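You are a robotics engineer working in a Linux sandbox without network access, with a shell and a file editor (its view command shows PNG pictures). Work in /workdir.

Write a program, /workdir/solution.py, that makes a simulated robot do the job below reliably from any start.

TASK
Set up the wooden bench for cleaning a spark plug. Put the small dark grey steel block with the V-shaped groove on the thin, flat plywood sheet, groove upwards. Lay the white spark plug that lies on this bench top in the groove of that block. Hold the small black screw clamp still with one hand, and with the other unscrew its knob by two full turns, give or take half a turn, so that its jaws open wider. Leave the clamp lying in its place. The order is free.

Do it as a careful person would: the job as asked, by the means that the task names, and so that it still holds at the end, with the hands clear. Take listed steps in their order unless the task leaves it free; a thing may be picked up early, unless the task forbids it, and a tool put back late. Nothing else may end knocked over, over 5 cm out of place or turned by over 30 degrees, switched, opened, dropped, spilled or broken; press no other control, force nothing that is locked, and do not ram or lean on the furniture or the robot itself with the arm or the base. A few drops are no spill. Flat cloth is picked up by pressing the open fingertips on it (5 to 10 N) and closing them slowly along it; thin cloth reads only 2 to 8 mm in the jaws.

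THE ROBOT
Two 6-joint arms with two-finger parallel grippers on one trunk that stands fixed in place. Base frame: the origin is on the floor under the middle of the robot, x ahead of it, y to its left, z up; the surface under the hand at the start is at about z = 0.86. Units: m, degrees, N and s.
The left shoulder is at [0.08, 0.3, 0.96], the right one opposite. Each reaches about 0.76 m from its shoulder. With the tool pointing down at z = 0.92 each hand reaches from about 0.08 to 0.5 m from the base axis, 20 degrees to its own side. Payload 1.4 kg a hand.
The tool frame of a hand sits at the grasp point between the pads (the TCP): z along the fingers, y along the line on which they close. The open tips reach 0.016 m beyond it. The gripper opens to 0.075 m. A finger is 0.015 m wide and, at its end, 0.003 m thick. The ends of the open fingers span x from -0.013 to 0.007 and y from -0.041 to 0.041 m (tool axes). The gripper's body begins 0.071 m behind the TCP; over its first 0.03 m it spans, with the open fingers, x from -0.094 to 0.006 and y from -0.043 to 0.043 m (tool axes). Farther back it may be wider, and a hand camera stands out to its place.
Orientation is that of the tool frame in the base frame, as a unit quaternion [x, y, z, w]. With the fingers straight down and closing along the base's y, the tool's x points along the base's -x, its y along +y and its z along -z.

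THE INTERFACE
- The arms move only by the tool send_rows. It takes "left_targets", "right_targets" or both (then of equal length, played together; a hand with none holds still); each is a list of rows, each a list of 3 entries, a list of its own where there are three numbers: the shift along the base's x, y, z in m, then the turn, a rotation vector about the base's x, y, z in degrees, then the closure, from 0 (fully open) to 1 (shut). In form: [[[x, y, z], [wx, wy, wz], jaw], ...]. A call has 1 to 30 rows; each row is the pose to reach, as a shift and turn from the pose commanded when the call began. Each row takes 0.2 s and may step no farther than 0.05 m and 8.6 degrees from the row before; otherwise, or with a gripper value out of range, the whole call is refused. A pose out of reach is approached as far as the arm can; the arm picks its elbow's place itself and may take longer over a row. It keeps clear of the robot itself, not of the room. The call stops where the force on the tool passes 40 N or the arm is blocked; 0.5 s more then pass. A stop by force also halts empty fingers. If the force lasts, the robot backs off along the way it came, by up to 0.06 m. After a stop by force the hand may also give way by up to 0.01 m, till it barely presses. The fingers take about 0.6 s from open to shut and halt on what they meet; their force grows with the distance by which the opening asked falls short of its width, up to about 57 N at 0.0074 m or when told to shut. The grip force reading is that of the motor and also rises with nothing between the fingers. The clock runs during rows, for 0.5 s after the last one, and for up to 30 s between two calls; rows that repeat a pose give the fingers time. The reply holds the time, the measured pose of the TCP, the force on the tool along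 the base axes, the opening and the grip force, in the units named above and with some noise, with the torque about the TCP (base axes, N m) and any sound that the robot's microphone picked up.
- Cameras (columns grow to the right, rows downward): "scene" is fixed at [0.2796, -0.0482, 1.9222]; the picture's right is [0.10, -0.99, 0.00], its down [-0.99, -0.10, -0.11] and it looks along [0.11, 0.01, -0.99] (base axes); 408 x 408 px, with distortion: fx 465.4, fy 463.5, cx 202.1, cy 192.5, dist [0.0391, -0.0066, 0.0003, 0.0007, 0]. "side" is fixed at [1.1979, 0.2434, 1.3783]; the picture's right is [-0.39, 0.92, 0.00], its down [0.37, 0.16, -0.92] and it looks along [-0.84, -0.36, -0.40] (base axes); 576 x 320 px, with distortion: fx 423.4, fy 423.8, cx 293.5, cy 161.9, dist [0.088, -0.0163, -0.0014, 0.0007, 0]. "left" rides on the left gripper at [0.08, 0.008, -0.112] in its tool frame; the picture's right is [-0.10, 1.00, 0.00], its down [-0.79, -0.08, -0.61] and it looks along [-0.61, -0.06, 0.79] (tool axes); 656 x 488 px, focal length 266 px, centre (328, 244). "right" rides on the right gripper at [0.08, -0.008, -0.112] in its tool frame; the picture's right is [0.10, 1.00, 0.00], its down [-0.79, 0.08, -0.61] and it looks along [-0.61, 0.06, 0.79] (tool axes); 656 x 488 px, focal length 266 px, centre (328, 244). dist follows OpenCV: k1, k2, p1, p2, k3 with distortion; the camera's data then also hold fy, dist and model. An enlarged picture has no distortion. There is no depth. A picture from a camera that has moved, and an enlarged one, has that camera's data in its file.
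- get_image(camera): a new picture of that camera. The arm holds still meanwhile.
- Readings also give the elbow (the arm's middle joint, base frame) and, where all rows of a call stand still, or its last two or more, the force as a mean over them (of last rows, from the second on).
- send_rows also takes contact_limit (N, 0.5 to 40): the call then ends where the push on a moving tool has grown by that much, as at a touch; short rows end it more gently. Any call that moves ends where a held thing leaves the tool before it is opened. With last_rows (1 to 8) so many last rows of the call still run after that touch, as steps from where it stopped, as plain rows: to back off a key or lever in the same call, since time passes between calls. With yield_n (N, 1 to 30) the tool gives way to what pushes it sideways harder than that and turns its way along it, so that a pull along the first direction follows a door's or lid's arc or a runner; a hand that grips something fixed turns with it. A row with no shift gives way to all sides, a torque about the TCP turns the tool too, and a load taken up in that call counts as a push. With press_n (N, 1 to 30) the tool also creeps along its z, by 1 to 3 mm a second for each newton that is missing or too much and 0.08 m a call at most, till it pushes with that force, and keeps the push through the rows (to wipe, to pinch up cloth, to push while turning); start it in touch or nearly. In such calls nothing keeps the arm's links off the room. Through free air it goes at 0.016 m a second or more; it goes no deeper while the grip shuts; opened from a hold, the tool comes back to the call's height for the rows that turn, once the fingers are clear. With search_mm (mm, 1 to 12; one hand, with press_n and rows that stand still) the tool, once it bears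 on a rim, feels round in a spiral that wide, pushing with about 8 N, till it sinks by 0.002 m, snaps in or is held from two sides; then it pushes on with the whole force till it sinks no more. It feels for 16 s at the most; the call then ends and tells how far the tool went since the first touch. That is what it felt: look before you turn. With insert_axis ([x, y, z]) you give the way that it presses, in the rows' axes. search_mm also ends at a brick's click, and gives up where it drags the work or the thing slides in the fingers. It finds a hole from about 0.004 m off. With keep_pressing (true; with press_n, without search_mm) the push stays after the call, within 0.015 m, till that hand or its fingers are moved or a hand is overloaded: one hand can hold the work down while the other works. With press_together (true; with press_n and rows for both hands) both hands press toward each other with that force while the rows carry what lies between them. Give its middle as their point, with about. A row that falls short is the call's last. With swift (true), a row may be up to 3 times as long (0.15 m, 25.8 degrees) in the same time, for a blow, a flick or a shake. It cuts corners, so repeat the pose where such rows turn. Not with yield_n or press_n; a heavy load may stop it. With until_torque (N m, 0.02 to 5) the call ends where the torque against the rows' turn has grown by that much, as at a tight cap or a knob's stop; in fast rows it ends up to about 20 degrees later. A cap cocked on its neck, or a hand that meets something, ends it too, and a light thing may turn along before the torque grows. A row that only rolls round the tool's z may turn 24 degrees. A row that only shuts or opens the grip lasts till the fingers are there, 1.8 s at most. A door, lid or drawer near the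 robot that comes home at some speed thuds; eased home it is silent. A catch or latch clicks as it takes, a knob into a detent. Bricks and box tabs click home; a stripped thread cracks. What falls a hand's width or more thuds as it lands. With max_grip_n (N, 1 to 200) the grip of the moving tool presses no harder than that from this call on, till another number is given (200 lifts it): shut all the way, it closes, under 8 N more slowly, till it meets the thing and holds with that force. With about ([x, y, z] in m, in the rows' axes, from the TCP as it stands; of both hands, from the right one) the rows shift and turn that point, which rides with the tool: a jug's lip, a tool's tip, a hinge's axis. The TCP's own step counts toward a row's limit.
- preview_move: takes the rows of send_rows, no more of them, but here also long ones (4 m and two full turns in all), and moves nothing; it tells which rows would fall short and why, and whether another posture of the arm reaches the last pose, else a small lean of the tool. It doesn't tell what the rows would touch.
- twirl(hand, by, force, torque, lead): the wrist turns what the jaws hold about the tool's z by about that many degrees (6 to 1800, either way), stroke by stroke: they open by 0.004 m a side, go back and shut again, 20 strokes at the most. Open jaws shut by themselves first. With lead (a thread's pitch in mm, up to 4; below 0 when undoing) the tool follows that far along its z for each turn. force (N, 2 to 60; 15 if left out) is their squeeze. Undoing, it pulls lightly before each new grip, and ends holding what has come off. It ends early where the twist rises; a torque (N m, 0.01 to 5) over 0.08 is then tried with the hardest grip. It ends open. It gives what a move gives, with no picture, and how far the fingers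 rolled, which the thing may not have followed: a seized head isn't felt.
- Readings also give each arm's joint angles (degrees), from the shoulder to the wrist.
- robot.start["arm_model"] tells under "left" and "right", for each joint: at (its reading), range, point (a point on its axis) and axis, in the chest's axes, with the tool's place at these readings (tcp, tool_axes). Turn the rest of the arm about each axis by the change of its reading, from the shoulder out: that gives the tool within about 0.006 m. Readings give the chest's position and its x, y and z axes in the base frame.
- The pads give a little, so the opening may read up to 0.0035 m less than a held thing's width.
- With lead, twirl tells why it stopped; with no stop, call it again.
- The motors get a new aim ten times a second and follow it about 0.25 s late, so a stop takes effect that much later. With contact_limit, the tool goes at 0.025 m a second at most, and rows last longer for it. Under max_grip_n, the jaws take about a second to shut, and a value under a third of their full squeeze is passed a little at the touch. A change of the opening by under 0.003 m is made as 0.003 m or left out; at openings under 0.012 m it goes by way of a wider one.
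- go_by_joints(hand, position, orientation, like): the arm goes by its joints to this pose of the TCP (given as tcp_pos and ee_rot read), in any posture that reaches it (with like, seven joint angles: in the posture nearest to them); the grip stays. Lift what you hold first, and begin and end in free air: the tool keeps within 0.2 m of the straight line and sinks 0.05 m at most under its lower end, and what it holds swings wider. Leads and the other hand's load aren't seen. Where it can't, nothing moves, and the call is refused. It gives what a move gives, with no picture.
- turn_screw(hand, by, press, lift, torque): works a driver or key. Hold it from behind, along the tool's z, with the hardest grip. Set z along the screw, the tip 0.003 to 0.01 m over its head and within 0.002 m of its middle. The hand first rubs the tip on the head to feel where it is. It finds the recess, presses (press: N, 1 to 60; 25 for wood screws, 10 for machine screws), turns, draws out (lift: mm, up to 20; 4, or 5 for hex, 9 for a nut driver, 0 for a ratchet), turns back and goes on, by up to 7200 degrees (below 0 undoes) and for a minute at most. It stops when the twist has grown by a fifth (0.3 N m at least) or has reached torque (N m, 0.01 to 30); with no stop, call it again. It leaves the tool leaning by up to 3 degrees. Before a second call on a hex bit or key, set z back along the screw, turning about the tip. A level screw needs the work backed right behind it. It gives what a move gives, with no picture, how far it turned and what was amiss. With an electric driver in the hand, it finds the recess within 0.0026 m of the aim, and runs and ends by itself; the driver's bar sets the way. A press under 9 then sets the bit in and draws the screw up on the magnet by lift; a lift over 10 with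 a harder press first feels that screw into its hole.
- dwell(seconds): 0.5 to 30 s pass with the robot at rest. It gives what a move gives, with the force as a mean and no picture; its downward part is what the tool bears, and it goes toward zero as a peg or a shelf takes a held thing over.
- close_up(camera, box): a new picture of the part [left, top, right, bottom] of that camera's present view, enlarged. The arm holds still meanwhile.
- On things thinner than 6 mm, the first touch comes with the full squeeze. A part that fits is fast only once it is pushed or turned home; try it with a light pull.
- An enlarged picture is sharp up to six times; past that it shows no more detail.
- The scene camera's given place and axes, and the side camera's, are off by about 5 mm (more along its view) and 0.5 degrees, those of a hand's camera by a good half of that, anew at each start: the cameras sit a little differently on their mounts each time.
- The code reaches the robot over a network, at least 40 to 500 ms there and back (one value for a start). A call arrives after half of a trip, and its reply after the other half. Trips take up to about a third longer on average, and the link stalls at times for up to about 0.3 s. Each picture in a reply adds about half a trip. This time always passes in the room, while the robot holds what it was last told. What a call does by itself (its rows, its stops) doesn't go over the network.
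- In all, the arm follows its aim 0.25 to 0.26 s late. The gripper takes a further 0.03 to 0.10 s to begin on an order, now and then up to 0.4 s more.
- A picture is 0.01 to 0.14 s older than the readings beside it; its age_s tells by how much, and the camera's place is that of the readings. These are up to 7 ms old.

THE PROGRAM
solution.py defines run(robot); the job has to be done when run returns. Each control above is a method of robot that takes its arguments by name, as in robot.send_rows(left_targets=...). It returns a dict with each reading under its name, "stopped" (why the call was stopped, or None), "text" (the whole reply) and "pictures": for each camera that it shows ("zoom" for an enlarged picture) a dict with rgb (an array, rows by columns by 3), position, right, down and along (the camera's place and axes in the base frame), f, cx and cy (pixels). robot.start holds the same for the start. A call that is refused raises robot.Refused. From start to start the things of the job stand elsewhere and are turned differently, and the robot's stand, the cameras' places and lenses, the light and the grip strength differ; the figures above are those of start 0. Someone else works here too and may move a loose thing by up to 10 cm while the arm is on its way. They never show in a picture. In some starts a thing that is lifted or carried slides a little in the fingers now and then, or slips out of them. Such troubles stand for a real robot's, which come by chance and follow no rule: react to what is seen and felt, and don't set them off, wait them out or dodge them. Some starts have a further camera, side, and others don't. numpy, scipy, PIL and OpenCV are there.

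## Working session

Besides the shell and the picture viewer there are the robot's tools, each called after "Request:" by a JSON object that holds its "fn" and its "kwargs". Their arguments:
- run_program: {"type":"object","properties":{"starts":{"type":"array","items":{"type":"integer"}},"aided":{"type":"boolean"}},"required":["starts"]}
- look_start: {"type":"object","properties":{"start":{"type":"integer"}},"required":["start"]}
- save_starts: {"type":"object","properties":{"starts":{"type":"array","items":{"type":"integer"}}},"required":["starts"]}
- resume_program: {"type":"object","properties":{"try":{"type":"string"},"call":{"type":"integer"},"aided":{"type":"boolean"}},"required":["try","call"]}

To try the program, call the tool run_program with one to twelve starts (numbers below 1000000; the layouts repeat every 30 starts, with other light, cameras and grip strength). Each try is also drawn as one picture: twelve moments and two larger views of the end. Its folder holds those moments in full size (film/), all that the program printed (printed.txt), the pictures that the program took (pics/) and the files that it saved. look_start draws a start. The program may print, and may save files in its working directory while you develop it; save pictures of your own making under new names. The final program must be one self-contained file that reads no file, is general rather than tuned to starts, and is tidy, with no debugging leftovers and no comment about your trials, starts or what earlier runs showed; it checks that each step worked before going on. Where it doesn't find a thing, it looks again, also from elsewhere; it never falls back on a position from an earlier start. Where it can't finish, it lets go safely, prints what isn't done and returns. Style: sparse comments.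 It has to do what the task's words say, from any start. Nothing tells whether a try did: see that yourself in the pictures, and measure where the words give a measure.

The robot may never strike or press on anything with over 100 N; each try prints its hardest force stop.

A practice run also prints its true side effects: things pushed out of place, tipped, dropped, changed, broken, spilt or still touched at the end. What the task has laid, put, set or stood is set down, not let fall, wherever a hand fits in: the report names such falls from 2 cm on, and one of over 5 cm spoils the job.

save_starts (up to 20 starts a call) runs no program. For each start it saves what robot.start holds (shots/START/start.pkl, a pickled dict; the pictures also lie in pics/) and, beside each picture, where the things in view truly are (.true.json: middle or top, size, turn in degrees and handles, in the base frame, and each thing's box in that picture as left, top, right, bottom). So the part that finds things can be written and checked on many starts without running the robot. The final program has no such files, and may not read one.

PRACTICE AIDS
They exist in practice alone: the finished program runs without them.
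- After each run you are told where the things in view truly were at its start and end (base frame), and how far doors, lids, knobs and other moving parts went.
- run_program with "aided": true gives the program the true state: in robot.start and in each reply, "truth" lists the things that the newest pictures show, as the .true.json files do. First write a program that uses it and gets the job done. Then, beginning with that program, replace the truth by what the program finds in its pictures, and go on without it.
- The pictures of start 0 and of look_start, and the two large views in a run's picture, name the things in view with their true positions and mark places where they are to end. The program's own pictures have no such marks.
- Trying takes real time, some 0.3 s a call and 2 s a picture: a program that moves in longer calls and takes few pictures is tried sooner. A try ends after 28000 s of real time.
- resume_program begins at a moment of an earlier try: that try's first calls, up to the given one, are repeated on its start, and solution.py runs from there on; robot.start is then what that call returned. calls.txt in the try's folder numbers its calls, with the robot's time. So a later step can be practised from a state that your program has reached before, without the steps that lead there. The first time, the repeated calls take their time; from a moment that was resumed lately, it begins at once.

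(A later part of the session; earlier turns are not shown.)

```bash
cd /workdir && cat src/h_eyes.py src/i_bench.py src/j_clamp.py
```

```text
# ---------------------------------------------------------------- looking

# For each thing: its origin's height over the bench, the search's grain (mm), its step of yaw, the yaw
# after which the thing looks the same, and how far (m) one perspective of it serves.
SEARCH = dict(stand=(0, 3, 4, 180, 0.05), sheet=(0, 3.5, 1.5, 180, 0.2), block=(0, 1.5, 7.5, 180, 0.05),
              plug=(9 * MM, 1.5, 7.5, 360, 0.1), clamp=(STAND_SIZE[2] + 9 * MM, 2, 4, 360, 0.13))
LEAST = dict(stand=0.35, sheet=0.35, block=0.33, plug=0.33, clamp=0.4, screw=0.3, left=0.25, right=0.25)
SURE = dict(stand=0.55, sheet=0.55, block=0.4, plug=0.42, clamp=0.52)
FOUND = spread((20, 20, 0.4), (0.3, 0.3, 4))


class Eyes:
    """Takes pictures, finds the things in them and tells the belief."""

    def __init__(self, robot, belief, arms):
        self.robot, self.belief, self.arms = robot, belief, arms
        self.whole = {camera: View(picture, camera) for camera, picture in robot.start['pictures'].items()}
        self.fixed = [camera for camera in ('scene', 'side') if camera in self.whole]
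        self.offsets = {hand: (self.whole[hand].pose @ inverse(MOUNTS[hand]))[:3, 3] - arms[hand].reading[:3, 3]
                        for hand in HANDS}

    def snap(self, camera, points=None):
        """A picture of a camera, enlarged round the given points of the room."""
        whole, box = self.whole[camera], None
        if points is not None:
            at = np.clip(whole.pixels(apply(inverse(self.belief.camera(whole)), points)), 0, whole.size)
            share = np.clip((np.ptp(at, axis=0) / whole.size).max(), 0.3 if camera in HANDS else 1 / 6, 1)
            size = share * whole.size
            corner = np.clip((at.min(0) + at.max(0) - size) / 2, 0, whole.size - size)
            box = np.r_[corner, corner + size].round().astype(int).tolist() if share < 0.9 else None
        if box is None:
            view = View(self.robot.get_image(camera=camera)['pictures'][camera], camera)
        else:
            view = View(self.robot.close_up(camera=camera, box=box)['pictures']['zoom'], camera)
        if camera in HANDS:
            arm = self.arms[camera]
            arm.locate(shift(*-self.offsets[camera]) @ view.pose @ inverse(MOUNTS[camera]), arm.q)
            self.belief.note_look(camera)
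        self.mask(view)
        return view

    def mask(self, view):
        """Cover what the arms hide."""
        back = inverse(self.belief.camera(view))
        for hand, arm in self.arms.items():
            for part in finger_parts(arm.width, grown=0.7 if hand == view.camera else 3) + HAND_BODY:
                view.cover(apply(back @ arm.tool, part * MM))
            if hand != view.camera:
                centres, radii = arm_balls(self.belief, hand, arm.q, arm.width)
                for centre, radius in zip(apply(back, centres[0]), radii):
                    if radius > 0.011 and centre[2] > 2 * radius:
                        view.cover(centre + radius * bevelled_box((-1, -1, -1), (1, 1, 1), 1, 2))

    def group(self, view, names):
        back = inverse(self.belief.camera(view))
        return Group(view, [SHAPES.get(name, FINGER_TIPS) for name in names],
                     [(shape, back @ self.belief.place(other)) for other, shape in SHAPES.items()
                      if other not in names and other in self.belief and other != 'sheet' and names[0] in SHAPES])

    def best_fit(self, view, names):
        """Seek things (or a hand's tips) that keep together. Returns the score and what belief.learn takes."""
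        group = self.group(view, names)
        expected = priors, _, covariance = self.belief.expect(view, names)
        middle = apply(priors[0], group.shapes[0].corners.mean(0))
        if middle[2] < 0.04:
            return 0.0, None
        pixel = view.f * MM / middle[2]
        lever = np.zeros((2, len(covariance)))
        lever[:, :6] = np.c_[np.eye(2), -middle[:2] / middle[2]] @ np.c_[np.eye(3), -skew(middle - priors[0][:3, 3])]
        sideways = lever @ covariance @ lever.T
        gain = covariance @ lever.T @ np.linalg.inv(sideways)
        radius, starts = 3.5 * np.sqrt(np.linalg.eigvalsh(sideways)[-1]) / MM, [priors]
        draws = np.random.default_rng(0).multivariate_normal(np.zeros(len(covariance)), covariance, 50) * 1.3
        guesses = [priors] + [all_nudged(priors, draw) for draw in draws - draws @ (gain @ lever).T]
        corners = np.array([view.pixels(apply(guess[0], group.shapes[0].corners)) for guess in guesses])
        blur = np.linalg.norm(corners[1:] - corners[0], axis=2).mean() / pixel
        if radius > 3 or blur > 1:
            hits = search(view, map(group.outline, guesses[:1 + int(8 * blur)]), radius * pixel, 4,
                          max(1, np.clip(blur / 2, 0.7, 2) * pixel))
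            starts += [all_nudged(guesses[number], gain @ pixels * MM / pixel) for _, number, pixels in hits]
        best = 0.0, None
        for poses in starts:
            poses, known = group.fit(poses, priors, covariance, (5, 3) * int(blur > 2.5) + (2, 1.3, 0.9, 0.6, 0.6))
            scores, shares = group.agreement(poses)
            step = differences(poses, priors)
            score = (scores @ shares / (shares.sum() + 1e-9) * min(1, shares.mean() / 0.5) ** 0.5
                     - 0.004 * max(0, step @ np.linalg.solve(covariance, step) - 3 * len(names)))
            if score > best[0]:
                best = score, (expected, poses, known)
        return best

    def match(self, view, *names, least=LEAST):
        """Take in where the view shows the things, if it does."""
        score, found = self.best_fit(view, names)
        if score > least[names[0]]:
            self.belief.learn(*found)
        return score > least[names[0]]

    def calibrate(self, hand):
        """Find from the open fingertips how the camera sits on the hand."""
        tips = apply(self.arms[hand].tool, FINGER_TIPS.corners)
        view = self.snap(hand, np.vstack([tips + 0.01, tips - 0.01]))
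        view.covered[:] = 0
        self.match(view, hand)

    def round_things(self, names, margin=0.015):
        boxes = [box_round(self.belief.place(name), SHAPES[name].corners) for name in names]
        return np.vstack([apply(T, (half + margin) * list(itertools.product((-1, 1), repeat=3))) for T, half in boxes])

    def look(self, camera, *names, least=LEAST):
        """A close look at things that keep together; tells whether they were seen."""
        margin = 0.008 + 3 * self.belief.doubt(self.whole[camera], names[0])
        return self.match(self.snap(camera, self.round_things(names, margin)), *names, least=least)

    def candidates(self, view, name, middle, radius):
        """Likely poses, with scores, of a thing that lies within a square of the bench."""
        height, grain, step, period, serves = SEARCH[name]
        shape, middle, tiles = SHAPES[name], np.r_[middle[:2], BENCH_Z + height], int(np.ceil(radius / serves))
        flat = view.levelled(self.belief.camera(view), middle, radius + np.abs(shape.corners).max(), grain * MM)
        back = inverse(flat.pose)
        for other in ('stand', 'clamp') if name != 'stand' else ():
            if other in self.belief:
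                flat.cover(apply(back @ self.belief.place(other), SHAPES[other].corners * 1.03))
        spots = ((np.arange(tiles) + 0.5) * 2 / tiles - 1) * radius
        guesses = [back @ shift(*middle + (x, y, 0)) @ spin('z', yaw)
                   for x in spots for y in spots for yaw in np.arange(0, period, step)]
        found, group = [], Group(flat, [shape])
        for score, number, pixels in search(flat, (group.outline([T]) for T in guesses), radius / tiles / grain / MM, 100):
            T = shift(*pixels * grain * MM) @ guesses[number]
            found.append((score * (0.2 + on_wood(flat, group.outline([T])) if name in SMALL else 1), flat.pose @ T))
        return found

    def find(self, name, camera, squares):
        """Search squares (middle, radius) of the bench for a thing and look closely at the likeliest places."""
        self.belief.forget(name)
        found, tried, best = [], [], (LEAST[name], None, None)
        for middle, radius in squares:
            corners = np.r_[middle[:2], BENCH_Z + SEARCH[name][0]] + (radius + 0.03) * np.array(
                [(x, y, 0) for x in (-1, 1) for y in (-1, 1)])
            found += self.candidates(self.snap(camera, corners), name, middle, radius)
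        found.sort(key=lambda f: -f[0])
        for score, T in found:
            if len(tried) == 4 or score < (0.5 if best[1] is None else 0.8) * found[0][0]:
                break
            if any(distance(T, other)[0] < 0.015 and abs(T[:3, 0] @ other[:3, 0]) > 0.9 for other in tried):
                continue
            tried.append(T)
            self.belief.put(name, self.belief.supported(name, T), FOUND)
            view = self.snap(camera, self.round_things([name]))
            score, fitted = self.best_fit(view, [name])
            if score > best[0] and name in SMALL:
                score *= 0.2 + on_wood(view, self.group(view, [name]).outline(fitted[1]))
            if score > best[0]:
                best = score, self.belief.place(name), fitted
        self.belief.forget(name)
        if best[1] is not None:
            self.belief.put(name, best[1], FOUND)
            self.belief.learn(*best[2])
        return name in self.belief


# ---------------------------------------------------------------- getting about the bench

PARK = np.radians([-55, 10, 75, 80, 90, 0])


class Bench:
    """The robot at the bench: what it believes, and the moves and looks that all steps share."""

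    def __init__(self, robot):
        self.belief = Belief({hand: Chain(robot.start, hand) for hand in HANDS})
        self.arms = {hand: Arm(robot, self.belief, hand) for hand in HANDS}
        for arm, other in itertools.permutations(self.arms.values()):
            arm.other = other
            arm.read(robot.start)
        self.eyes = Eyes(robot, self.belief, self.arms)

    def room(self, arm, without=()):
        return Room(self.belief, arm.hand, without, (arm.other.q, arm.other.width))

    def go(self, arm, q):
        arm.follow(self.room(arm).route(arm.q, q, max(arm.width, arm.asked))[1:])

    def park(self, arm):
        if np.abs(arm.q - PARK).max() > 0.1:
            self.go(arm, PARK)

    def begin(self):
        for hand, arm in self.arms.items():
            self.eyes.calibrate(hand)
            arm.follow([arm.solve(shift(z=0.06) @ arm.tool)[0], np.r_[arm.q[0], PARK[1:]], PARK])

    def withdraw(self, arm):
        """Let go, back out along the fingers and park."""
        if np.abs(arm.q - PARK).max() > 0.1:
            arm.release()
            q, reached = self.belief.solve(arm.hand, [arm.tool @ shift(z=-back) for back in np.arange(1, 9) * 5 * MM], arm.q, 0)
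            if reached[0]:
                arm.follow(q[reached], 0.4)
            self.park(arm)

    def recover(self):
        """Get both hands clear after a mishap; a hand that grips goes last."""
        self.belief.distrust()
        for arm in sorted(self.arms.values(), key=lambda arm: not arm.asked):
            for _ in range(3):
                with suppress(Failed):
                    self.withdraw(arm)
                    break

    def survey(self, *names):
        """See whether the things are where they are believed to be, and seek those that are not."""
        for name in names:
            if name in self.belief:
                self.belief.loosen(name, LYING)
                if self.eyes.look('scene', name, least=SURE):
                    continue
            if not self.seek(name):
                raise Failed(f'the {name} is not found')

    def seek(self, name):
        """Find a thing anew, with the fixed cameras or else with the hands'; tells whether it was found."""
        squares = {'clamp': [((0.58, 0.05), 0.22)], 'sheet': [((0.5, y), 0.2) for y in (-0.25, 0.15)]}.get(
            name, [((0.5, y), 0.16) for y in (-0.25, 0.05, 0.35)])
        if name == 'stand' and 'clamp' in self.belief:
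            squares = [(self.belief.place('clamp')[:2, 3], 0.05)]
        if any(self.eyes.find(name, camera, squares) for camera in self.eyes.fixed):
            return True
        for middle, radius in squares:
            arm = self.arms[HANDS[int(middle[1] < 0)]]
            self.viewpoint(arm, np.r_[middle, BENCH_Z], 0.2)
            found = self.eyes.find(name, arm.hand, [(middle, radius)])
            self.park(arm)
            if found:
                return True
        return False

    def viewpoint(self, arm, point, gap=0.12):
        """Go where the hand's camera has a point in clear view from above."""
        away = point - arm.chain.points[0]
        yaw = np.degrees(np.arctan2(away[1], away[0]))
        poses = [shift(*point) @ spin('z', yaw + swing) @ spin('y', 180 - lean) @ shift(-0.02, 0, -gap)
                 for swing in (0, 15, -15) for lean in (30, 40, 20, 50, 10, 60, 0)]
        q, reached = self.belief.solve(arm.hand, poses)
        reached &= self.room(arm).clearance(q, max(arm.width, arm.asked)) > 0.035
        if not reached.any():
            raise Failed(f'the {arm.hand} hand finds no place to look from')
        self.go(arm, q[reached.argmax()])

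    def approach(self, arm, aim, stops, *names):
        """Bring a hand to the pose that aim() gives, looking at the thing from each stop (back, up) on the way."""
        for count, (back, up) in enumerate(stops):
            stop = shift(z=up) @ aim() @ shift(z=-back)
            if count:
                arm.slide(stop)
            else:
                q, reached = self.belief.solve(arm.hand, stop, margin=np.radians(2))
                if not reached[0]:
                    raise Failed(f'the {names[0]} is out of reach')
                self.go(arm, q[0])
            if not self.eyes.look(arm.hand, *names):
                raise Failed(f'the {names[0]} is not where it was')
        if self.room(arm, names).clearance(arm.solve(aim()), arm.asked, grazing=True) < 0:
            raise Failed(f'there is no room to grasp the {names[0]}')
        arm.slide(aim())
        arm.settle(aim())


# ---------------------------------------------------------------- the clamp

CLAMP = 'clamp', 'screw', 'stand'
TURNS = 2
STROKE = 45
BAR_JAWS, KNOB_JAWS = 0.038, 0.025
HOLD_STOPS = ((0.06, 0.05), (0.035, 0))
KNOB_STOPS = ((0.04, 0.04), (0.025, 0))


def hold_pose(clamp, along, angle, side):
    """A level hand with a finger above and one below the back bar, where that juts out over the stand."""
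    z, y = np.array([np.cos(np.radians(angle)), np.sin(np.radians(angle)), 0]), UP * side
    return clamp @ pose(np.array([along, -0.027, 0]) - 0.016 * z, np.c_[np.cross(y, z), y, z])


def knob_pose(screw, slope, roll=0):
    """A hand that slopes down to the knob and is rolled about the screw; its tips keep just above the stand."""
    return (screw @ shift(KNOB_END + 7 * MM, SCREW_Y) @ spin('x', roll) @ shift(z=-2.5 * MM)
            @ spin('y', 90 + slope) @ shift(-5 * MM, 0, -15 * MM))


class Clamp:
    """Holds the clamp with one hand and strokes its knob round with the other."""
    words = 'the clamp is not unscrewed by two turns'

    def __init__(self, bench):
        self.bench, self.belief, self.eyes = bench, bench.belief, bench.eyes
        self.begun, self.travel = None, 0.0

    def plan(self):
        belief, clamp, plans = self.belief, self.belief.place('clamp'), []
        for (holder, turner), slope in itertools.product(itertools.permutations(HANDS), (25, 30, 35, 40)):
            poses = [knob_pose(clamp, slope, roll) for roll in (-STROKE / 2, 0, STROKE / 2)]
            poses += [shift(z=up) @ poses[1] @ shift(z=-back) for back, up in KNOB_STOPS]
            turning, reached = belief.solve(turner, poses)
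            if not reached.all():
                continue
            gap = Room(belief, turner, CLAMP).clearance(turning, KNOB_JAWS).min()
            for grip in itertools.product((-0.02, 0, 0.02), (50, 60, 70, 80), (1, -1)):
                poses = [shift(z=up) @ hold_pose(clamp, *grip) @ shift(z=-back) for back, up in ((0, 0),) + HOLD_STOPS]
                holding, reached = belief.solve(holder, poses)
                if reached.all():
                    gaps = (gap, Room(belief, holder, ('clamp', 'screw')).clearance(holding, BAR_JAWS, touching=True).min() + 0.01,
                            Room(belief, turner, SHAPES, (holding[0], 0.018)).clearance(turning, KNOB_JAWS, touching=True).min())
                    merit = min(min(gaps), 0.02) - 1e-4 * (abs(slope - 30) + abs(grip[1] - 70) / 4) - grip[0] / 50
                    plans.append((merit, holder, grip, turner, slope))
        if not plans or max(plans)[0] < 0:
            raise Failed('the clamp cannot be reached with both hands')
        return max(plans)[1:]

    def measure(self, camera):
        """Find from above how far the screw has come out; tells whether it was seen."""
        self.belief.put('screw', shift(-(self.begun or 0) - self.travel), spread((2.5, 0.05, 0.05), 0.02), 'clamp')
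        self.belief.loosen('clamp', spread((2, 2, 0.5), (0.7, 0.7, 1.5)))
        if not self.eyes.look(camera, 'clamp', 'screw', least=SURE):
            return False
        out = -self.belief.local('screw')[0, 3]
        self.begun = out if self.begun is None else self.begun
        self.travel = out - self.begun
        return True

    def turns_left(self):
        return TURNS - self.travel / PITCH

    def done(self):
        self.bench.survey('clamp', 'stand')
        if not self.measure('scene'):
            arm = self.bench.arms['left']
            self.bench.viewpoint(arm, self.belief.place('clamp')[:3, 3])
            if not (self.eyes.look(arm.hand, *CLAMP) and self.measure(arm.hand)):
                raise Failed('the screw of the clamp is not seen')
            self.bench.park(arm)
        return abs(self.turns_left()) < 0.25

    def do(self):
        bench, belief, eyes = self.bench, self.belief, self.eyes
        holder, grip, turner, slope = self.plan()
        holder, turner = bench.arms[holder], bench.arms[turner]
        holder.asked, turner.asked = BAR_JAWS, KNOB_JAWS
        for arm in (turner, holder):
            bench.viewpoint(arm, belief.place('clamp')[:3, 3])
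            eyes.look(arm.hand, *CLAMP)
            if arm is turner:
                bench.park(arm)
        bench.approach(holder, lambda: hold_pose(belief.place('clamp'), *grip), HOLD_STOPS, *CLAMP)
        holder.grip(25)
        if not 0.013 < holder.width < 0.023:
            raise Failed('the frame of the clamp is not in the jaws')
        belief.loosen('clamp', spread(1, 1))
        eyes.look(holder.hand, *CLAMP)
        for _ in range(5):
            bench.approach(turner, lambda: knob_pose(belief.place('screw'), slope), KNOB_STOPS, *CLAMP)
            self.stroke(turner, slope, 360 * np.clip(self.turns_left(), -1, 1.1))
            turner.slide(turner.tool @ shift(z=-0.03))
            if not self.measure('scene') or abs(self.turns_left()) < 0.12:
                break
        bench.withdraw(turner)
        bench.withdraw(holder)

    def stroke(self, arm, slope, degrees):
        """Turn the knob open by so many degrees (shut, if below 0); ends early where the jaws keep missing it."""
        def arc(begin, end):
            screw = self.belief.place('screw') @ shift(deeper, 0, -deeper / 2)
            return [knob_pose(screw, slope, roll) for roll in np.linspace(begin, end, 6)[1:]]

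        count = int(np.ceil(abs(degrees) / STROKE))
        half, roll, deeper = degrees / count / 2, 0, 0
        while count and deeper < 7 * MM:
            arm.follow(arm.solve(arc(roll, half)), 0.7)
            arm.settle(arc(roll, half)[-1], 1.5 * MM, 2)
            arm.grip(12)
            if 0.013 < arm.width < 0.02:
                arm.follow(arm.solve(arc(half, -half)), 0.7, free=False)
                gained = 2 * half / 360 * PITCH
                self.belief.anchors['screw'] = shift(-gained) @ self.belief.anchors['screw']
                self.travel, roll, count = self.travel + gained, -half, count - 1
            else:
                roll, deeper = half, deeper + 2 * MM
            arm.release()
        arm.follow(arm.solve(arc(roll, 0)), 0.7)
```

```bash
cd /workdir && cat src/k_plan.py src/l_carry.py src/z_run.py dev_tail.py rep.py dev.py
```

```text
# ---------------------------------------------------------------- planning to carry a thing

PAD = shift(z=-10.5 * MM)
PICK_STOPS = ((0.035, 0.035), (0.02, 0.01))
CARRY, HOVER = 0.018, 0.02
RELAY_COST = 3.0


class Grasps(NamedTuple):
    """Tool poses in a thing's axes, the thing's width between the jaws, and their opening beforehand."""
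    poses: np.ndarray
    widths: np.ndarray
    openings: np.ndarray


def grasps(rows):
    return Grasps(*map(np.array, zip(*rows)))


GRASPS = dict(
    block=grasps((shift(z=13 * MM) @ spin('z', yaw) @ spin('y', pitch) @ PAD, width, width + 0.018)
                 for yaw, width in zip((0, 90, 180, 270), [BLOCK_SIZE[1], BLOCK_SIZE[0]] * 2) for pitch in range(0, 360, 15)),
    plug=grasps((spin('x', roll) @ shift(z=(3.5 * abs(np.sin(np.radians(lean))) + abs(roll) / 10) * MM)
                 @ spin('z', yaw) @ spin('y', 180 - lean) @ PAD, 0.018, 0.036 - abs(roll) / 5000)
                for yaw in (0, 180) for lean in range(-45, 46, 15) for roll in (0, -15, 15, -30, 30)))
# The turns that leave a thing as good as before.
ALIKE = dict(block=[spin('z', yaw) for yaw in (0, 180)], plug=[spin('x', roll) for roll in (0, -15, 15, -30, 30)])


def plug_beds():
    """Where the plug may lie in the block's axes."""
    return np.array([spin('z', yaw) @ shift(-5 * MM, 0, BED_HEIGHT) @ alike for yaw in (0, 180) for alike in ALIKE['plug']])


class Move(NamedTuple):
    cost: float
    hand: str
    grasp: int
    goal: np.ndarray


class Planner:
    """Chooses the hand, the grasp and the goal for carrying a thing."""

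    def __init__(self, belief, name):
        self.belief, self.name, self.grasps = belief, name, GRASPS[name]
        self.shunned = {hand: np.zeros(len(self.grasps.poses)) for hand in HANDS}

    def costs(self, hand, places, slant, without=(), use=True):
        """How awkward each grasp is at each place; slant is how far the jaws' line may be from level."""
        tools = np.asarray(places)[:, None] @ self.grasps.poses
        leans, slants = np.degrees(np.arccos(np.clip(-tools[..., 2, 2], -1, 1))), np.degrees(np.arcsin(np.abs(tools[..., 2, 1])))
        chain, costs = self.belief.chains[hand], np.full(leans.shape, np.inf)
        at = np.nonzero(use & (leans < 55) & (slants < slant) & chain.near(tools))
        if not len(at[0]):
            return costs
        q, reached = self.belief.solve(hand, tools[at])
        at, q = tuple(index[reached] for index in at), q[reached]
        (back, up), farther = PICK_STOPS[0], shift(z=HOVER) @ tools[at]
        reached = self.belief.solve(hand, shift(z=up) @ tools[at] @ shift(z=-back), q)[1]
        farther[:, :3, 3] += 0.012 * unit(farther[:, :3, 3] - chain.points[1])
        reached &= self.belief.solve(hand, farther, q, np.radians(2))[1]
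        room, gaps = Room(self.belief, hand, (self.name, *without), (PARK, OPEN)), np.zeros(len(q))
        for opening in np.unique(self.grasps.openings[at[1]]):
            same = self.grasps.openings[at[1]] == opening
            gaps[same] = room.clearance(q[same], opening, grazing=True)
        spare = np.degrees(np.minimum(q - chain.low, chain.high - q).min(1))
        costs[at] = np.where(reached & (gaps > 3 * MM), (leans[at] / 45) ** 2 + (slants[at] / 15) ** 2 + (q[:, 5] / 2.5) ** 2
                             + np.maximum(1 - spare / 20, 0) + np.maximum(2 - gaps / 0.008, 0), np.inf)
        return costs + 5 * self.grasps.widths

    def moves(self, hands, starts, goals, prices, without=()):
        """For each start the cheapest direct move to one of the goals, which have their own prices."""
        best = [Move(np.inf, None, 0, None)] * len(starts)
        for hand in hands:
            picks = self.costs(hand, starts, 35 if self.name == 'plug' else 20) + self.shunned[hand]
            drops = self.costs(hand, goals, 20, without, np.isfinite(picks).any(0)) + np.reshape(prices, (-1, 1))
            totals = picks + drops.min(0)
            for k, grasp in enumerate(totals.argmin(1)):
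                if totals[k, grasp] < best[k].cost:
                    best[k] = Move(totals[k, grasp], hand, grasp, goals[drops[:, grasp].argmin()])
        return best

    def front(self, round_stand=0.0):
        """How near to the robot the bench is known to reach: as near as anything that lies on it."""
        return min(self.belief.place(name)[0, 3] - reach for name, reach in
                   (('stand', STAND_SIZE[0] / 2 + round_stand), ('sheet', 0), ('block', 0), ('plug', 0)) if name in self.belief)

    def rests(self):
        """Free places where the thing may wait to be grasped anew."""
        belief, front = self.belief, self.front()
        room, height = Room(belief, 'left', (self.name,)), BENCH_Z + SEARCH[self.name][0]
        spots = [shift(x, y, height) for x in (front, front + 0.04) for y in np.arange(-0.2, 0.25, 0.04)]
        spots = [T for T in spots if room.distances(T[:3, 3]) > 0.05 and abs(belief.inside_sheet(T)) > 0.04]
        return np.array([belief.supported(self.name, T) @ spin('z', yaw) for T in spots for yaw in range(0, 360, 30)])

    def plan(self, hands, goals, prices, without=()):
        """The move to make now, and whether it ends at a goal rather than at a rest on the way."""
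        start = [self.belief.place(self.name)]
        direct, = self.moves(hands, start, goals, prices, without)
        if direct.cost > np.min(prices) + RELAY_COST + 1:
            rests = self.rests()
            onward = np.array([move.cost for move in self.moves(HANDS, rests, goals, prices, without)]) + RELAY_COST
            rests, onward = rests[np.isfinite(onward)], onward[np.isfinite(onward)]
            if len(rests):
                alike = np.array(ALIKE[self.name])
                relay, = self.moves(hands, start, (rests[:, None] @ alike).reshape(-1, 4, 4), np.repeat(onward, len(alike)))
                if relay.cost < direct.cost:
                    return relay, False
        if direct.hand is None:
            raise Failed(f'no hand can bring the {self.name} to its place')
        return direct, True


def block_goals(belief):
    """Places for the block on the sheet, priced by how well the plug can then be laid."""
    sheet, layer = belief.place('sheet'), Planner(belief, 'plug')
    room, front = Room(belief, 'left', ('block',)), layer.front()
    spots = [sheet @ shift(x, y, SHEET_SIZE[2]) for x in np.linspace(-1, 1, 6) * (SHEET_SIZE[0] / 2 - 0.045)
             for y in np.linspace(-1, 1, 4) * (SHEET_SIZE[1] / 2 - 0.045)]
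    goals = np.array([T @ spin('z', yaw) for T in spots if T[0, 3] > front - 0.01 and room.distances(T[:3, 3]) > 0.06
                      for yaw in range(0, 180, 20)])
    if not len(goals):
        raise Failed('there is no free place on the sheet')
    beds, prices = plug_beds(), np.full(len(goals), 3 * RELAY_COST)
    for hand in HANDS:
        picks = layer.costs(hand, [belief.place('plug')], 35, ('block',))[0] if 'plug' in belief else np.inf
        level = np.abs(layer.grasps.poses[:, 2, 1]) < 0.01
        drops = layer.costs(hand, (goals[:, None] @ beds).reshape(-1, 4, 4), 20, ('block',), np.isfinite(picks) | level)
        picks = np.minimum(picks, np.where(level, np.min(picks, initial=RELAY_COST) + RELAY_COST, np.inf))
        prices = np.minimum(prices, (picks + drops).reshape(len(goals), -1).min(1))
    prices += [0.03 / belief.inside_sheet(T) for T in goals]
    return (goals[:, None] @ ALIKE['block']).reshape(-1, 4, 4), np.repeat(prices, 2)


# ---------------------------------------------------------------- carrying a thing

HELD = spread((3, 0.4, 3), (2, 6, 1))


class Carrier:
    """Picks a thing up, carries it low over the bench and sets it down on its base."""
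    name = base = None

    def __init__(self, bench):
        self.bench, self.belief, self.eyes = bench, bench.belief, bench.eyes
        self.planner = Planner(self.belief, self.name)

    def do(self):
        belief, name = self.belief, self.name
        move, final = self.planner.plan(HANDS, *self.goals())
        arm = self.bench.arms[move.hand]
        for thing in (self.base, name) if final and self.base in SMALL else (name,):
            self.bench.viewpoint(arm, belief.place(thing)[:3, 3], 0.1)
            if not self.eyes.look(arm.hand, thing):
                raise Failed(f'the {thing} is not where it was')
        move, final = self.planner.plan([arm.hand], *self.goals())
        self.planner.shunned[arm.hand][move.grasp] += 0.3
        base = self.base if final else None
        place = inverse(belief.place(base)) @ move.goal
        home = self.pick(arm, move.grasp)
        try:
            self.carry(arm, move.goal, base)
            self.align(arm, place, base)
        except Failed:
            if self.holds(arm):
                self.carry(arm, home, None)
                self.set_down(arm, home)
            raise
        else:
            self.set_down(arm, belief.place(base) @ place)
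        finally:
            if belief.parents[name] == arm.hand:
                belief.forget(name)
        self.bench.withdraw(arm)

    def holds(self, arm):
        return abs(arm.width - self.width) < 4.5 * MM

    def pick(self, arm, number):
        """Grasp the thing and lift it; returns where it lay."""
        belief, name = self.belief, self.name
        grasp, self.width, arm.asked = (values[number] for values in self.planner.grasps)
        self.bench.approach(arm, lambda: belief.place(name) @ grasp, PICK_STOPS, name)
        arm.grip(30)
        if not self.holds(arm):
            raise Failed(f'the {name} is not in the jaws')
        home, self.meant = belief.place(name), inverse(grasp)
        off = difference(inverse(arm.tool) @ home, self.meant) * [1, 0, 1, 0, 1, 0]
        belief.put(name, nudged(self.meant, off), HELD, arm.hand)
        return home

    def hand_for(self, T):
        """The hand's pose that has the held thing at T. The jaws keep it in their plane."""
        return T @ inverse(nudged(self.meant, difference(self.belief.local(self.name), self.meant) * [1, 1, 1, 0, 1, 0]))

    def way(self, arm, goal, base):
        """Joint waypoints to above the goal: as low, level and straight as the things on the bench allow."""
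        belief, room = self.belief, self.bench.room(arm, (base,) * (base in SMALL))
        end, reached = belief.solve(arm.hand, shift(z=HOVER) @ self.hand_for(goal), margin=np.radians(2))
        if not reached[0]:
            raise Failed(f'the place for the {self.name} is out of reach')
        share = np.linspace(0, 1, 30)
        seeds = np.linspace(arm.q, end[0], len(share))
        swung = belief.bodies(arm.hand, seeds)[0]
        ups = np.einsum('nij,nj->ni', swung[:, :3, :3], unit(np.linspace(swung[0, 2, :3], swung[-1, 2, :3], len(share))))
        load = np.vstack([apply(belief.local(self.name), SHAPES[self.name].points[::5]), hand_balls(arm.width)[0][:4]])
        line, bump = np.linspace(swung[0, :3, 3], swung[-1, :3, 3], len(share)), np.minimum(1.5 * np.sin(np.pi * share), 1)
        across, length = unit(np.cross(line[-1] - line[0], UP)), np.linalg.norm(line[-1] - line[0])
        front, ways = min(line[:, 0].min(), self.planner.front(0.06)), []
        for levelled, lift, swerve in itertools.product((1, 0), (0, 0.015, 0.04, 0.1), np.arange(-0.12, 0.13, 0.02)):
            tools = np.array([nudged(T, np.r_[0, 0, 0, levelled * np.cross(up, UP)]) for T, up in zip(swung, ups)])
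            around = load @ tools[:, :3, :3].transpose(0, 2, 1)
            lowest = BENCH_Z + CARRY - around[..., 2].min(1)
            ramps = line[[0, -1], 2:] - lowest[[0, -1], None], length * np.array([share, 1 - share]) - [[0], [0.07]]
            tools[:, :3, 3] = line + swerve * bump[:, None] * across
            tools[:, 2, 3] = lowest + lift * bump + np.maximum(ramps[0] - 0.5 * np.maximum(ramps[1], 0), 0).max(0)
            cost = abs(swerve) + 3 * lift + 0.06 * (1 - levelled) + 3 * max(front - tools[:, 0, 3].min(), 0)
            if ways and cost > min(way[0] for way in ways):
                continue
            q, reached = belief.solve(arm.hand, tools, seeds, np.radians(1))
            gaps = np.minimum(room.distances(around + tools[:, None, :3, 3]).min(1), room.clearance(q, arm.width, True))
            if reached.all() and np.abs(np.diff(q, axis=0)).max() < 0.4 and gaps.min() > min(*gaps[[0, -1]] - 3 * MM, 4 * MM):
                ways.append((cost + 40 * np.maximum(0.016 - gaps, 0).mean(), q))
        if not ways:
            raise Failed(f'there is no free way for the {self.name}')
        return min(ways, key=lambda way: way[0])[1]

    def carry(self, arm, goal, base):
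        bottom = apply(self.belief.place(self.name), SHAPES[self.name].corners)[:, 2].min()
        if bottom < BENCH_Z + CARRY - 5 * MM:
            arm.slide(shift(z=CARRY) @ arm.tool, 0.3)
        if self.holds(arm):
            arm.follow(self.way(arm, goal, base)[1:], 0.6)
        if not self.holds(arm):
            raise Failed(f'the {self.name} has slipped')

    def align(self, arm, place, base):
        """Look at the held thing and its base until the one is above its place on the other."""
        for _ in range(3):
            self.eyes.look(arm.hand, self.name)
            cameras = [arm.hand] if base in SMALL else self.eyes.fixed + [arm.hand]
            if base and not any(self.eyes.look(camera, base) for camera in cameras):
                raise Failed(f'the {base} is not where it was')
            hover = shift(z=HOVER) @ self.hand_for(self.belief.place(base) @ place)
            if distance(hover, arm.tool)[0] < 5 * MM:
                return
            arm.slide(hover)

    def set_down(self, arm, goal):
        hand = self.hand_for(goal)
        arm.slide(shift(z=8 * MM) @ hand)
        arm.settle(shift(z=8 * MM) @ hand)
        arm.slide(shift(z=-2 * MM) @ hand, 0.15, free=False)
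        arm.settle(shift(z=-2 * MM) @ hand, 3 * MM, 1)
        arm.release()
        self.belief.put(self.name, shift(*goal[:3, 3]) @ spin('z', heading(goal)), spread((3, 3, 0.6), (0.5, 0.5, 3)))


class BlockCarrier(Carrier):
    name, base = 'block', 'sheet'
    words = 'the block does not stand on the sheet'

    def done(self):
        self.bench.survey('sheet', 'block')
        with suppress(Failed):
            self.bench.survey('plug')
        block = self.belief.place('block')
        return tilt(block) < 10 and min(self.belief.inside_sheet(block @ pose(corner)) for corner in BLOCK.corners) > 3 * MM

    def goals(self):
        return block_goals(self.belief)


class PlugCarrier(Carrier):
    name, base = 'plug', 'block'
    words = 'the plug does not lie in the groove'

    def done(self):
        self.bench.survey('block', 'plug')
        plug = inverse(self.belief.place('block')) @ self.belief.place('plug')
        return (np.abs(plug[:3, 3] - BED_HEIGHT * UP) < (0.02, 0.005, 0.006)).all() and abs(plug[0, 0]) > 0.97

    def goals(self):
        if tilt(self.belief.place('block')) > 10:
            raise Failed('the groove does not face up')
        return self.belief.place('block') @ plug_beds(), 0, ('block',)


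# ---------------------------------------------------------------- the job

TRIES = 7


def attempt(bench, step, tries):
    """Work at a step until it is seen to be done; tells whether it is."""
    for left in range(tries, -1, -1):
        try:
            if step.done():
                return True
            if left:
                step.do()
        except Failed as trouble:
            print(f'Trouble: {trouble}.')
            bench.recover()
    return False


def run(robot):
    bench = Bench(robot)
    steps = Clamp(bench), BlockCarrier(bench), PlugCarrier(bench)
    try:
        bench.begin()
    except Failed:
        bench.recover()
    for name in ('clamp', 'stand', 'sheet', 'block', 'plug'):
        with suppress(Failed):
            bench.survey(name)
    for step in steps:
        attempt(bench, step, TRIES)
    undone = [step.words for step in steps if not attempt(bench, step, 2)]
    print('Not done: ' + '; '.join(undone) + '.' if undone else 'The bench is set up.')


# ======== development hooks
import json, time, traceback, os
np.set_printoptions(suppress=True, linewidth=220, precision=2)
LOG = open(os.environ.get('DEVLOG', 'log.txt'), 'w')
STATE = dict(n=0, t=0, pics=0, truth={})
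def P(*a): print(f"[{STATE['n']} t{STATE['t']:.0f}]", *a, file=LOG, flush=True)
def fmt(T): return f"({T[0,3]*1000:.1f},{T[1,3]*1000:.1f},{T[2,3]*1000:.1f} h{heading(T):.1f} t{tilt(T):.1f})"
class Recorder:
    def __init__(self, robot):
        self.robot, self.start, self.Refused = robot, robot.start, robot.Refused
        self.file = open('replies.txt', 'w') if 'DEVLOG' not in os.environ else None
        self.keep('start', {}, robot.start)
    def keep(self, name, kw, r):
        for t in r.get('truth') or []: STATE['truth'][t['name']] = t
        if self.file:
            r = dict(r); r['pictures'] = {k: dict(v, rgb=None) for k, v in r.get('pictures', {}).items()}
            print(json.dumps((name, kw, r), default=lambda a: a.tolist()), file=self.file, flush=True)
    def __getattr__(self, name):
        def call(**kw):
            r = getattr(self.robot, name)(**kw)
            STATE['n'] += 1; STATE['t'] = r.get('t', STATE['t']); STATE['last'] = r
            self.keep(name, kw, r)
            if r.get('stopped'): P('STOPPED', r['stopped'])
            return r
        return call
def draw(group, poses, col):
    im = group.view.rgb.copy(); im[group.view.covered > 0] = im[group.view.covered > 0] * .8 + [0, 0, 50]
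    for e in group.edges(poses):
        e = e.only(e.free & group.view.shows(e.pixels))
        for (u, v), oo in zip(e.pixels, e.outline):
            cv2.circle(im, (int(u * 8), int(v * 8)), 7, col if oo else (0, 160, 255), -1, cv2.LINE_AA, 3)
    return im
def wrap(cls, name):
    def deco(f):
        old = getattr(cls, name)
        setattr(cls, name, lambda *a, **k: f(old, *a, **k))
    return deco
OUT = os.environ.get('DEVOUT', '.')
@wrap(Eyes, 'best_fit')
def _(old, self, view, names):
    t0 = time.process_time(); score, found = old(self, view, names)
    STATE['pics'] += 1; g = self.group(view, names)
    priors = self.belief.expect(view, names)[0]
    poses = found[1] if found else priors
    d = difference(poses[0], priors[0]); sc, sh = g.agreement(poses)
    P(f"fit#{STATE['pics']} {view.camera}:{'+'.join(names)} score {score:.2f} {sc} {sh} step {(d[:3]*1000).round(1)} {np.degrees(d[3:]).round(1)} at {fmt(self.belief.camera(view) @ poses[0])} {time.process_time()-t0:.1f}s")
    im = draw(g, poses, (0, 255, 0) if score > LEAST[names[0]] else (255, 0, 0))
    cv2.putText(im, f"{STATE['pics']} {view.camera}:{names[0]} {score:.2f}", (4, 22), 0, .7, (255, 255, 0), 2)
    cv2.imwrite(f"{OUT}/fit{STATE['pics']:03d}.jpg", im[..., ::-1])
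    return score, found
@wrap(Eyes, 'find')
def _(old, self, name, camera, squares):
    t0 = time.process_time(); ok = old(self, name, camera, squares)
    P('find', name, camera, ok, fmt(self.belief.place(name)) if ok else '', f'{time.process_time()-t0:.1f}s')
    return ok
@wrap(Eyes, 'candidates')
def _(old, self, view, name, middle, radius):
    c = old(self, view, name, middle, radius); out = []
    for s, T in c:
        if all(distance(T, U)[0] > .015 for _, U in out): out.append((s, T))
    P('  cand', name, ' '.join(f'{s:.2f}{fmt(T)}' for s, T in out[:3]))
    return c
@wrap(Arm, 'settle')
def _(old, self, target, *a, **k):
    n = STATE['n']; before = difference(target, self.tool); m = old(self, target, *a, **k); d = difference(target, self.tool)
    P(f"settle {self.hand} {STATE['n']-n} calls, before {before[:3]*1000} left {d[:3]*1000} {np.degrees(d[3:])} sag {np.degrees(self.sag)}")
    return m
@wrap(Arm, 'jaws')
def _(old, self, width, *a, **k):
    old(self, width, *a, **k); r = STATE['last']
    P(f"jaws {self.hand} {width*1000:.0f} {a} -> {self.width*1000:.1f} grip {r[self.hand+'_gripper_force']} F {r[self.hand+'_wrist_force']} tool {fmt(self.tool)}")
@wrap(Planner, 'plan')
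def _(old, self, *a):
    m, fin = old(self, *a); G = self.grasps.poses[m.grasp]
    P('PLAN', self.name, m.hand, f'cost {m.cost:.1f} w{self.grasps.widths[m.grasp]}', 'pick', fmt(self.belief.place(self.name) @ G), 'drop', fmt(m.goal @ G), 'goal', fmt(m.goal), 'final', fin)
    return m, fin
@wrap(Clamp, 'measure')
def _(old, self, *a):
    guess = self.travel; left = old(self, *a); P(f'MEASURE counted {guess*1000:.2f} seen {self.travel*1000:.2f}' + ('' if left else 'X')); return left
@wrap(Carrier, 'set_down')
def _(old, self, arm, goal):
    d = difference(self.belief.local(self.name), self.meant); P('SET DOWN', self.name, fmt(goal), 'in hand', d[:3]*1000, np.degrees(d[3:]), 'width', arm.width)
    old(self, arm, goal)
@wrap(Failed, '__init__')
def _(old, self, *a):
    P('FAILED', *a); old(self, *a)
_run = run
def run(robot):
    try: _run(Recorder(robot))
    except Exception:
        P(traceback.format_exc()); print(traceback.format_exc().splitlines()[-1])
    P('cpu', time.process_time())
import sys,glob,re,collections,numpy as np
for d in sorted(sum([glob.glob(f'runs/{a}*') for a in sys.argv[1:]],[])):
    L=open(d+'/log.txt').read().splitlines();print('==',d,L[-1])
    print(' meas',' '.join(re.sub(r'.*counted (\S+) seen (\S+)',r'\1>\2',l) for l in L if 'MEASURE' in l))
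    print(' grips',' '.join(re.sub(r'.*jaws (\w)\w+ 0 \((\d+),\) -> (\S+).*',r'\3',l) for l in L if re.search(r'jaws \w+ 0 ',l)))
    sc=collections.defaultdict(list)
    for l in L:
        m=re.search(r'fit#(\d+) (\w+):(\S+) score (\S+)',l)
        if m: sc[('hand' if m[2] in('left','right') else m[2])+':'+m[3].replace('clamp+screw+stand','CSS').replace('clamp+screw','CS')].append((float(m[4]),int(m[1])))
    print(' min',' '.join(f'{k} {min(v)[0]:.2f}#{min(v)[1]}' for k,v in sc.items() if min(v)[0]<.47 and k not in('hand:left','hand:right')))
    for l in L:
        if re.search('FAILED|STOPPED|Error|SET DOWN',l): print(' ',l[:170])
import glob,pickle,json,sys,time
for f in sorted(glob.glob('/workdir/src/[a-y]_*.py')): exec(compile(open(f).read(),f,'exec'))
from sheet import sheet
np.set_printoptions(suppress=True,linewidth=200,precision=4)
def draw(view,items,up=1):
    im=cv2.resize(view.rgb,None,fx=up,fy=up,interpolation=cv2.INTER_CUBIC).copy()
    for shape,T in items:
        p,at,n,t,o,fr=view.edges(shape,T);k=fr&view.shows(at);at=at[k];o=o[k]
        for (u,v),oo in zip((at+.5)*up-.5,o):
            if abs(u)<5000 and abs(v)<5000: cv2.circle(im,(int(u*8),int(v*8)),7,(0,255,0) if oo else (0,160,255),-1,cv2.LINE_AA,3)
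    return im
def truth_poses(things):
    T={t['name']:t for t in things};o={}
    def P(n,z,dy=0): 
        c=T[n]['centre'];return shift(c[0],c[1],z)@spin('z',T[n]['yaw']+dy)
    if 'vee block' in T:o['block']=P('vee block',T['vee block']['centre'][2]-.013,90)
    if 'plywood backing board' in T:o['sheet']=P('plywood backing board',.86)
    if 'spark plug' in T:o['plug']=P('spark plug',T['spark plug']['centre'][2])@shift(-.0075)
    if 'small screw clamp' in T:o['clamp']=P('small screw clamp',.944,180)
    if 'salt block' in T:o['stand']=P('salt block',.86,90)
    return o
def load_start(s):
    st=pickle.load(open(f'shots/{s}/start.pkl','rb'));th=[]
    for f in glob.glob(f'shots/{s}/pics/*.true.json'): th+=json.load(open(f))['things']
    return st,truth_poses(th)
def true_belief(s):
    st,P=load_start(s);B=Belief({h:Chain(st,h) for h in HANDS})
    for n,T in P.items(): B.put(n,T,LYING)
    B.put('screw',np.eye(4),LYING,'clamp')
    return st,P,B
def load_pic(f):
    p=json.load(open(f.replace('.png','.json')));p['rgb']=np.ascontiguousarray(cv2.imread(f)[...,::-1]);return p
def replies(d):
    out=[]
    files=iter(f for f in sorted(glob.glob(d+'/pics/*.png'),key=lambda f:int(f.split('/')[-1].split('_')[0])) if '/000_' not in f)
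    for k,l in enumerate(open(d+'/replies.txt')):
        n,kw,r=json.loads(l)
        for c,p in r['pictures'].items():
            p['file']=f'{d}/pics/000_{c}.png' if k==0 else next(files)
            while k and n=='send_rows' and not p['file'].endswith(c+'.png'): p['file']=next(files)
        out.append((n,kw,r))
    return out
def with_rgb(r):
    for p in r['pictures'].values():
        if p['rgb'] is None: p['rgb']=np.ascontiguousarray(cv2.imread(p['file'])[...,::-1])
    return r
class Mosaic:
    """fake robot serving close-ups from recorded mosaics"""
    replay=1;Refused=RuntimeError
    def __init__(s,n):
        s.start,s.truth=load_start(n);s.big={};s.whole={};cam=None
        for f in sorted(glob.glob(f'runs/009_start{n}/pics/*.png')):
            k,c=f.split('/')[-1][:-4].split('_')
            if int(k)<5: continue
            p=load_pic(f)
            if c!='zoom':
                cam=c;s.whole[cam]=dict(pictures={cam:p});v=View(p);k=6 if cam=='scene' else 4
                s.big[cam]=(v,k,cv2.resize(v.rgb,None,fx=k,fy=k,interpolation=cv2.INTER_CUBIC))
            else:
                v,k,big=s.big[cam];a=v.f*k/p['f']
                M=np.array([[a,0,v.centre[0]*k-a*p['cx']+.5*a-.5],[0,a,v.centre[1]*k-a*p['cy']+.5*a-.5]])
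                w=cv2.warpAffine(p['rgb'],M,big.shape[1::-1],borderMode=cv2.BORDER_REPLICATE);m=cv2.warpAffine(np.ones(p['rgb'].shape[:2],np.uint8),M,big.shape[1::-1],flags=cv2.INTER_NEAREST)>0
                big[m]=w[m]
    def get_image(s,camera): return s.whole[camera]
    def close_up(s,camera,box):
        v,k,big=s.big[camera];l,t,r,b=box
        im=cv2.resize(big[t*k:b*k,l*k:r*k],tuple(v.size),interpolation=cv2.INTER_AREA);z=v.size[0]/(r-l)
        im=np.clip(im+np.random.default_rng(0).normal(0,1.5,im.shape),0,255).astype(np.uint8)
        p=dict(s.whole[camera]['pictures'][camera]);p.pop('dist',None);p.update(rgb=im,f=v.f*z,cx=(v.centre[0]-l)*z,cy=(v.centre[1]-t)*z)
        return dict(pictures=dict(zoom=p))
def rig(robot,last=None):
    belief=Belief({h:Chain(robot.start,h) for h in HANDS});arms={h:Arm(robot,belief,h) for h in HANDS}
    arms['left'].other,arms['right'].other=arms['right'],arms['left']
    for a in arms.values(): a.read(robot.start)
    eyes=Eyes(robot,belief,arms)
    if last:
        for h in HANDS: belief.q[h]=np.radians([-55,9.3,74.8,80.5,90,0])
    return belief,arms,eyes
MOS=[0,1,2,3,5,6,12,13,15,26]

class Replay:
    Refused=RuntimeError
    def __init__(s,d): s.R=replies(d);s.start=with_rgb(s.R[0][2]);s.k=0
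    def __getattr__(s,name):
        def call(**kw):
            s.k+=1
            if s.k>=len(s.R): raise SystemExit
            n,_,r=s.R[s.k];assert (n=='send_rows')==(name=='send_rows'),(s.k,n,name)
            r=with_rgb(r)
            if name=='close_up' and 'zoom' not in r['pictures']: r['pictures']['zoom']=r['pictures'][kw['camera']]
            if name=='get_image' and 'zoom' in r['pictures']: r['pictures'][kw['camera']]=r['pictures']['zoom']
            return r
        return call
def replay(d,hook=None):
    """run that try's own program again on its replies; hook(namespace) may wrap things"""
    import os;os.environ['DEVLOG']='/tmp/replay.log';os.environ['DEVOUT']='/tmp';ns={'__name__':'m'}
    exec(compile(open(d+'/solution.py').read(),'sol','exec'),ns)
    if hook: hook(ns)
    try: ns['run'](Replay(d))
    except SystemExit: pass
    return ns
```

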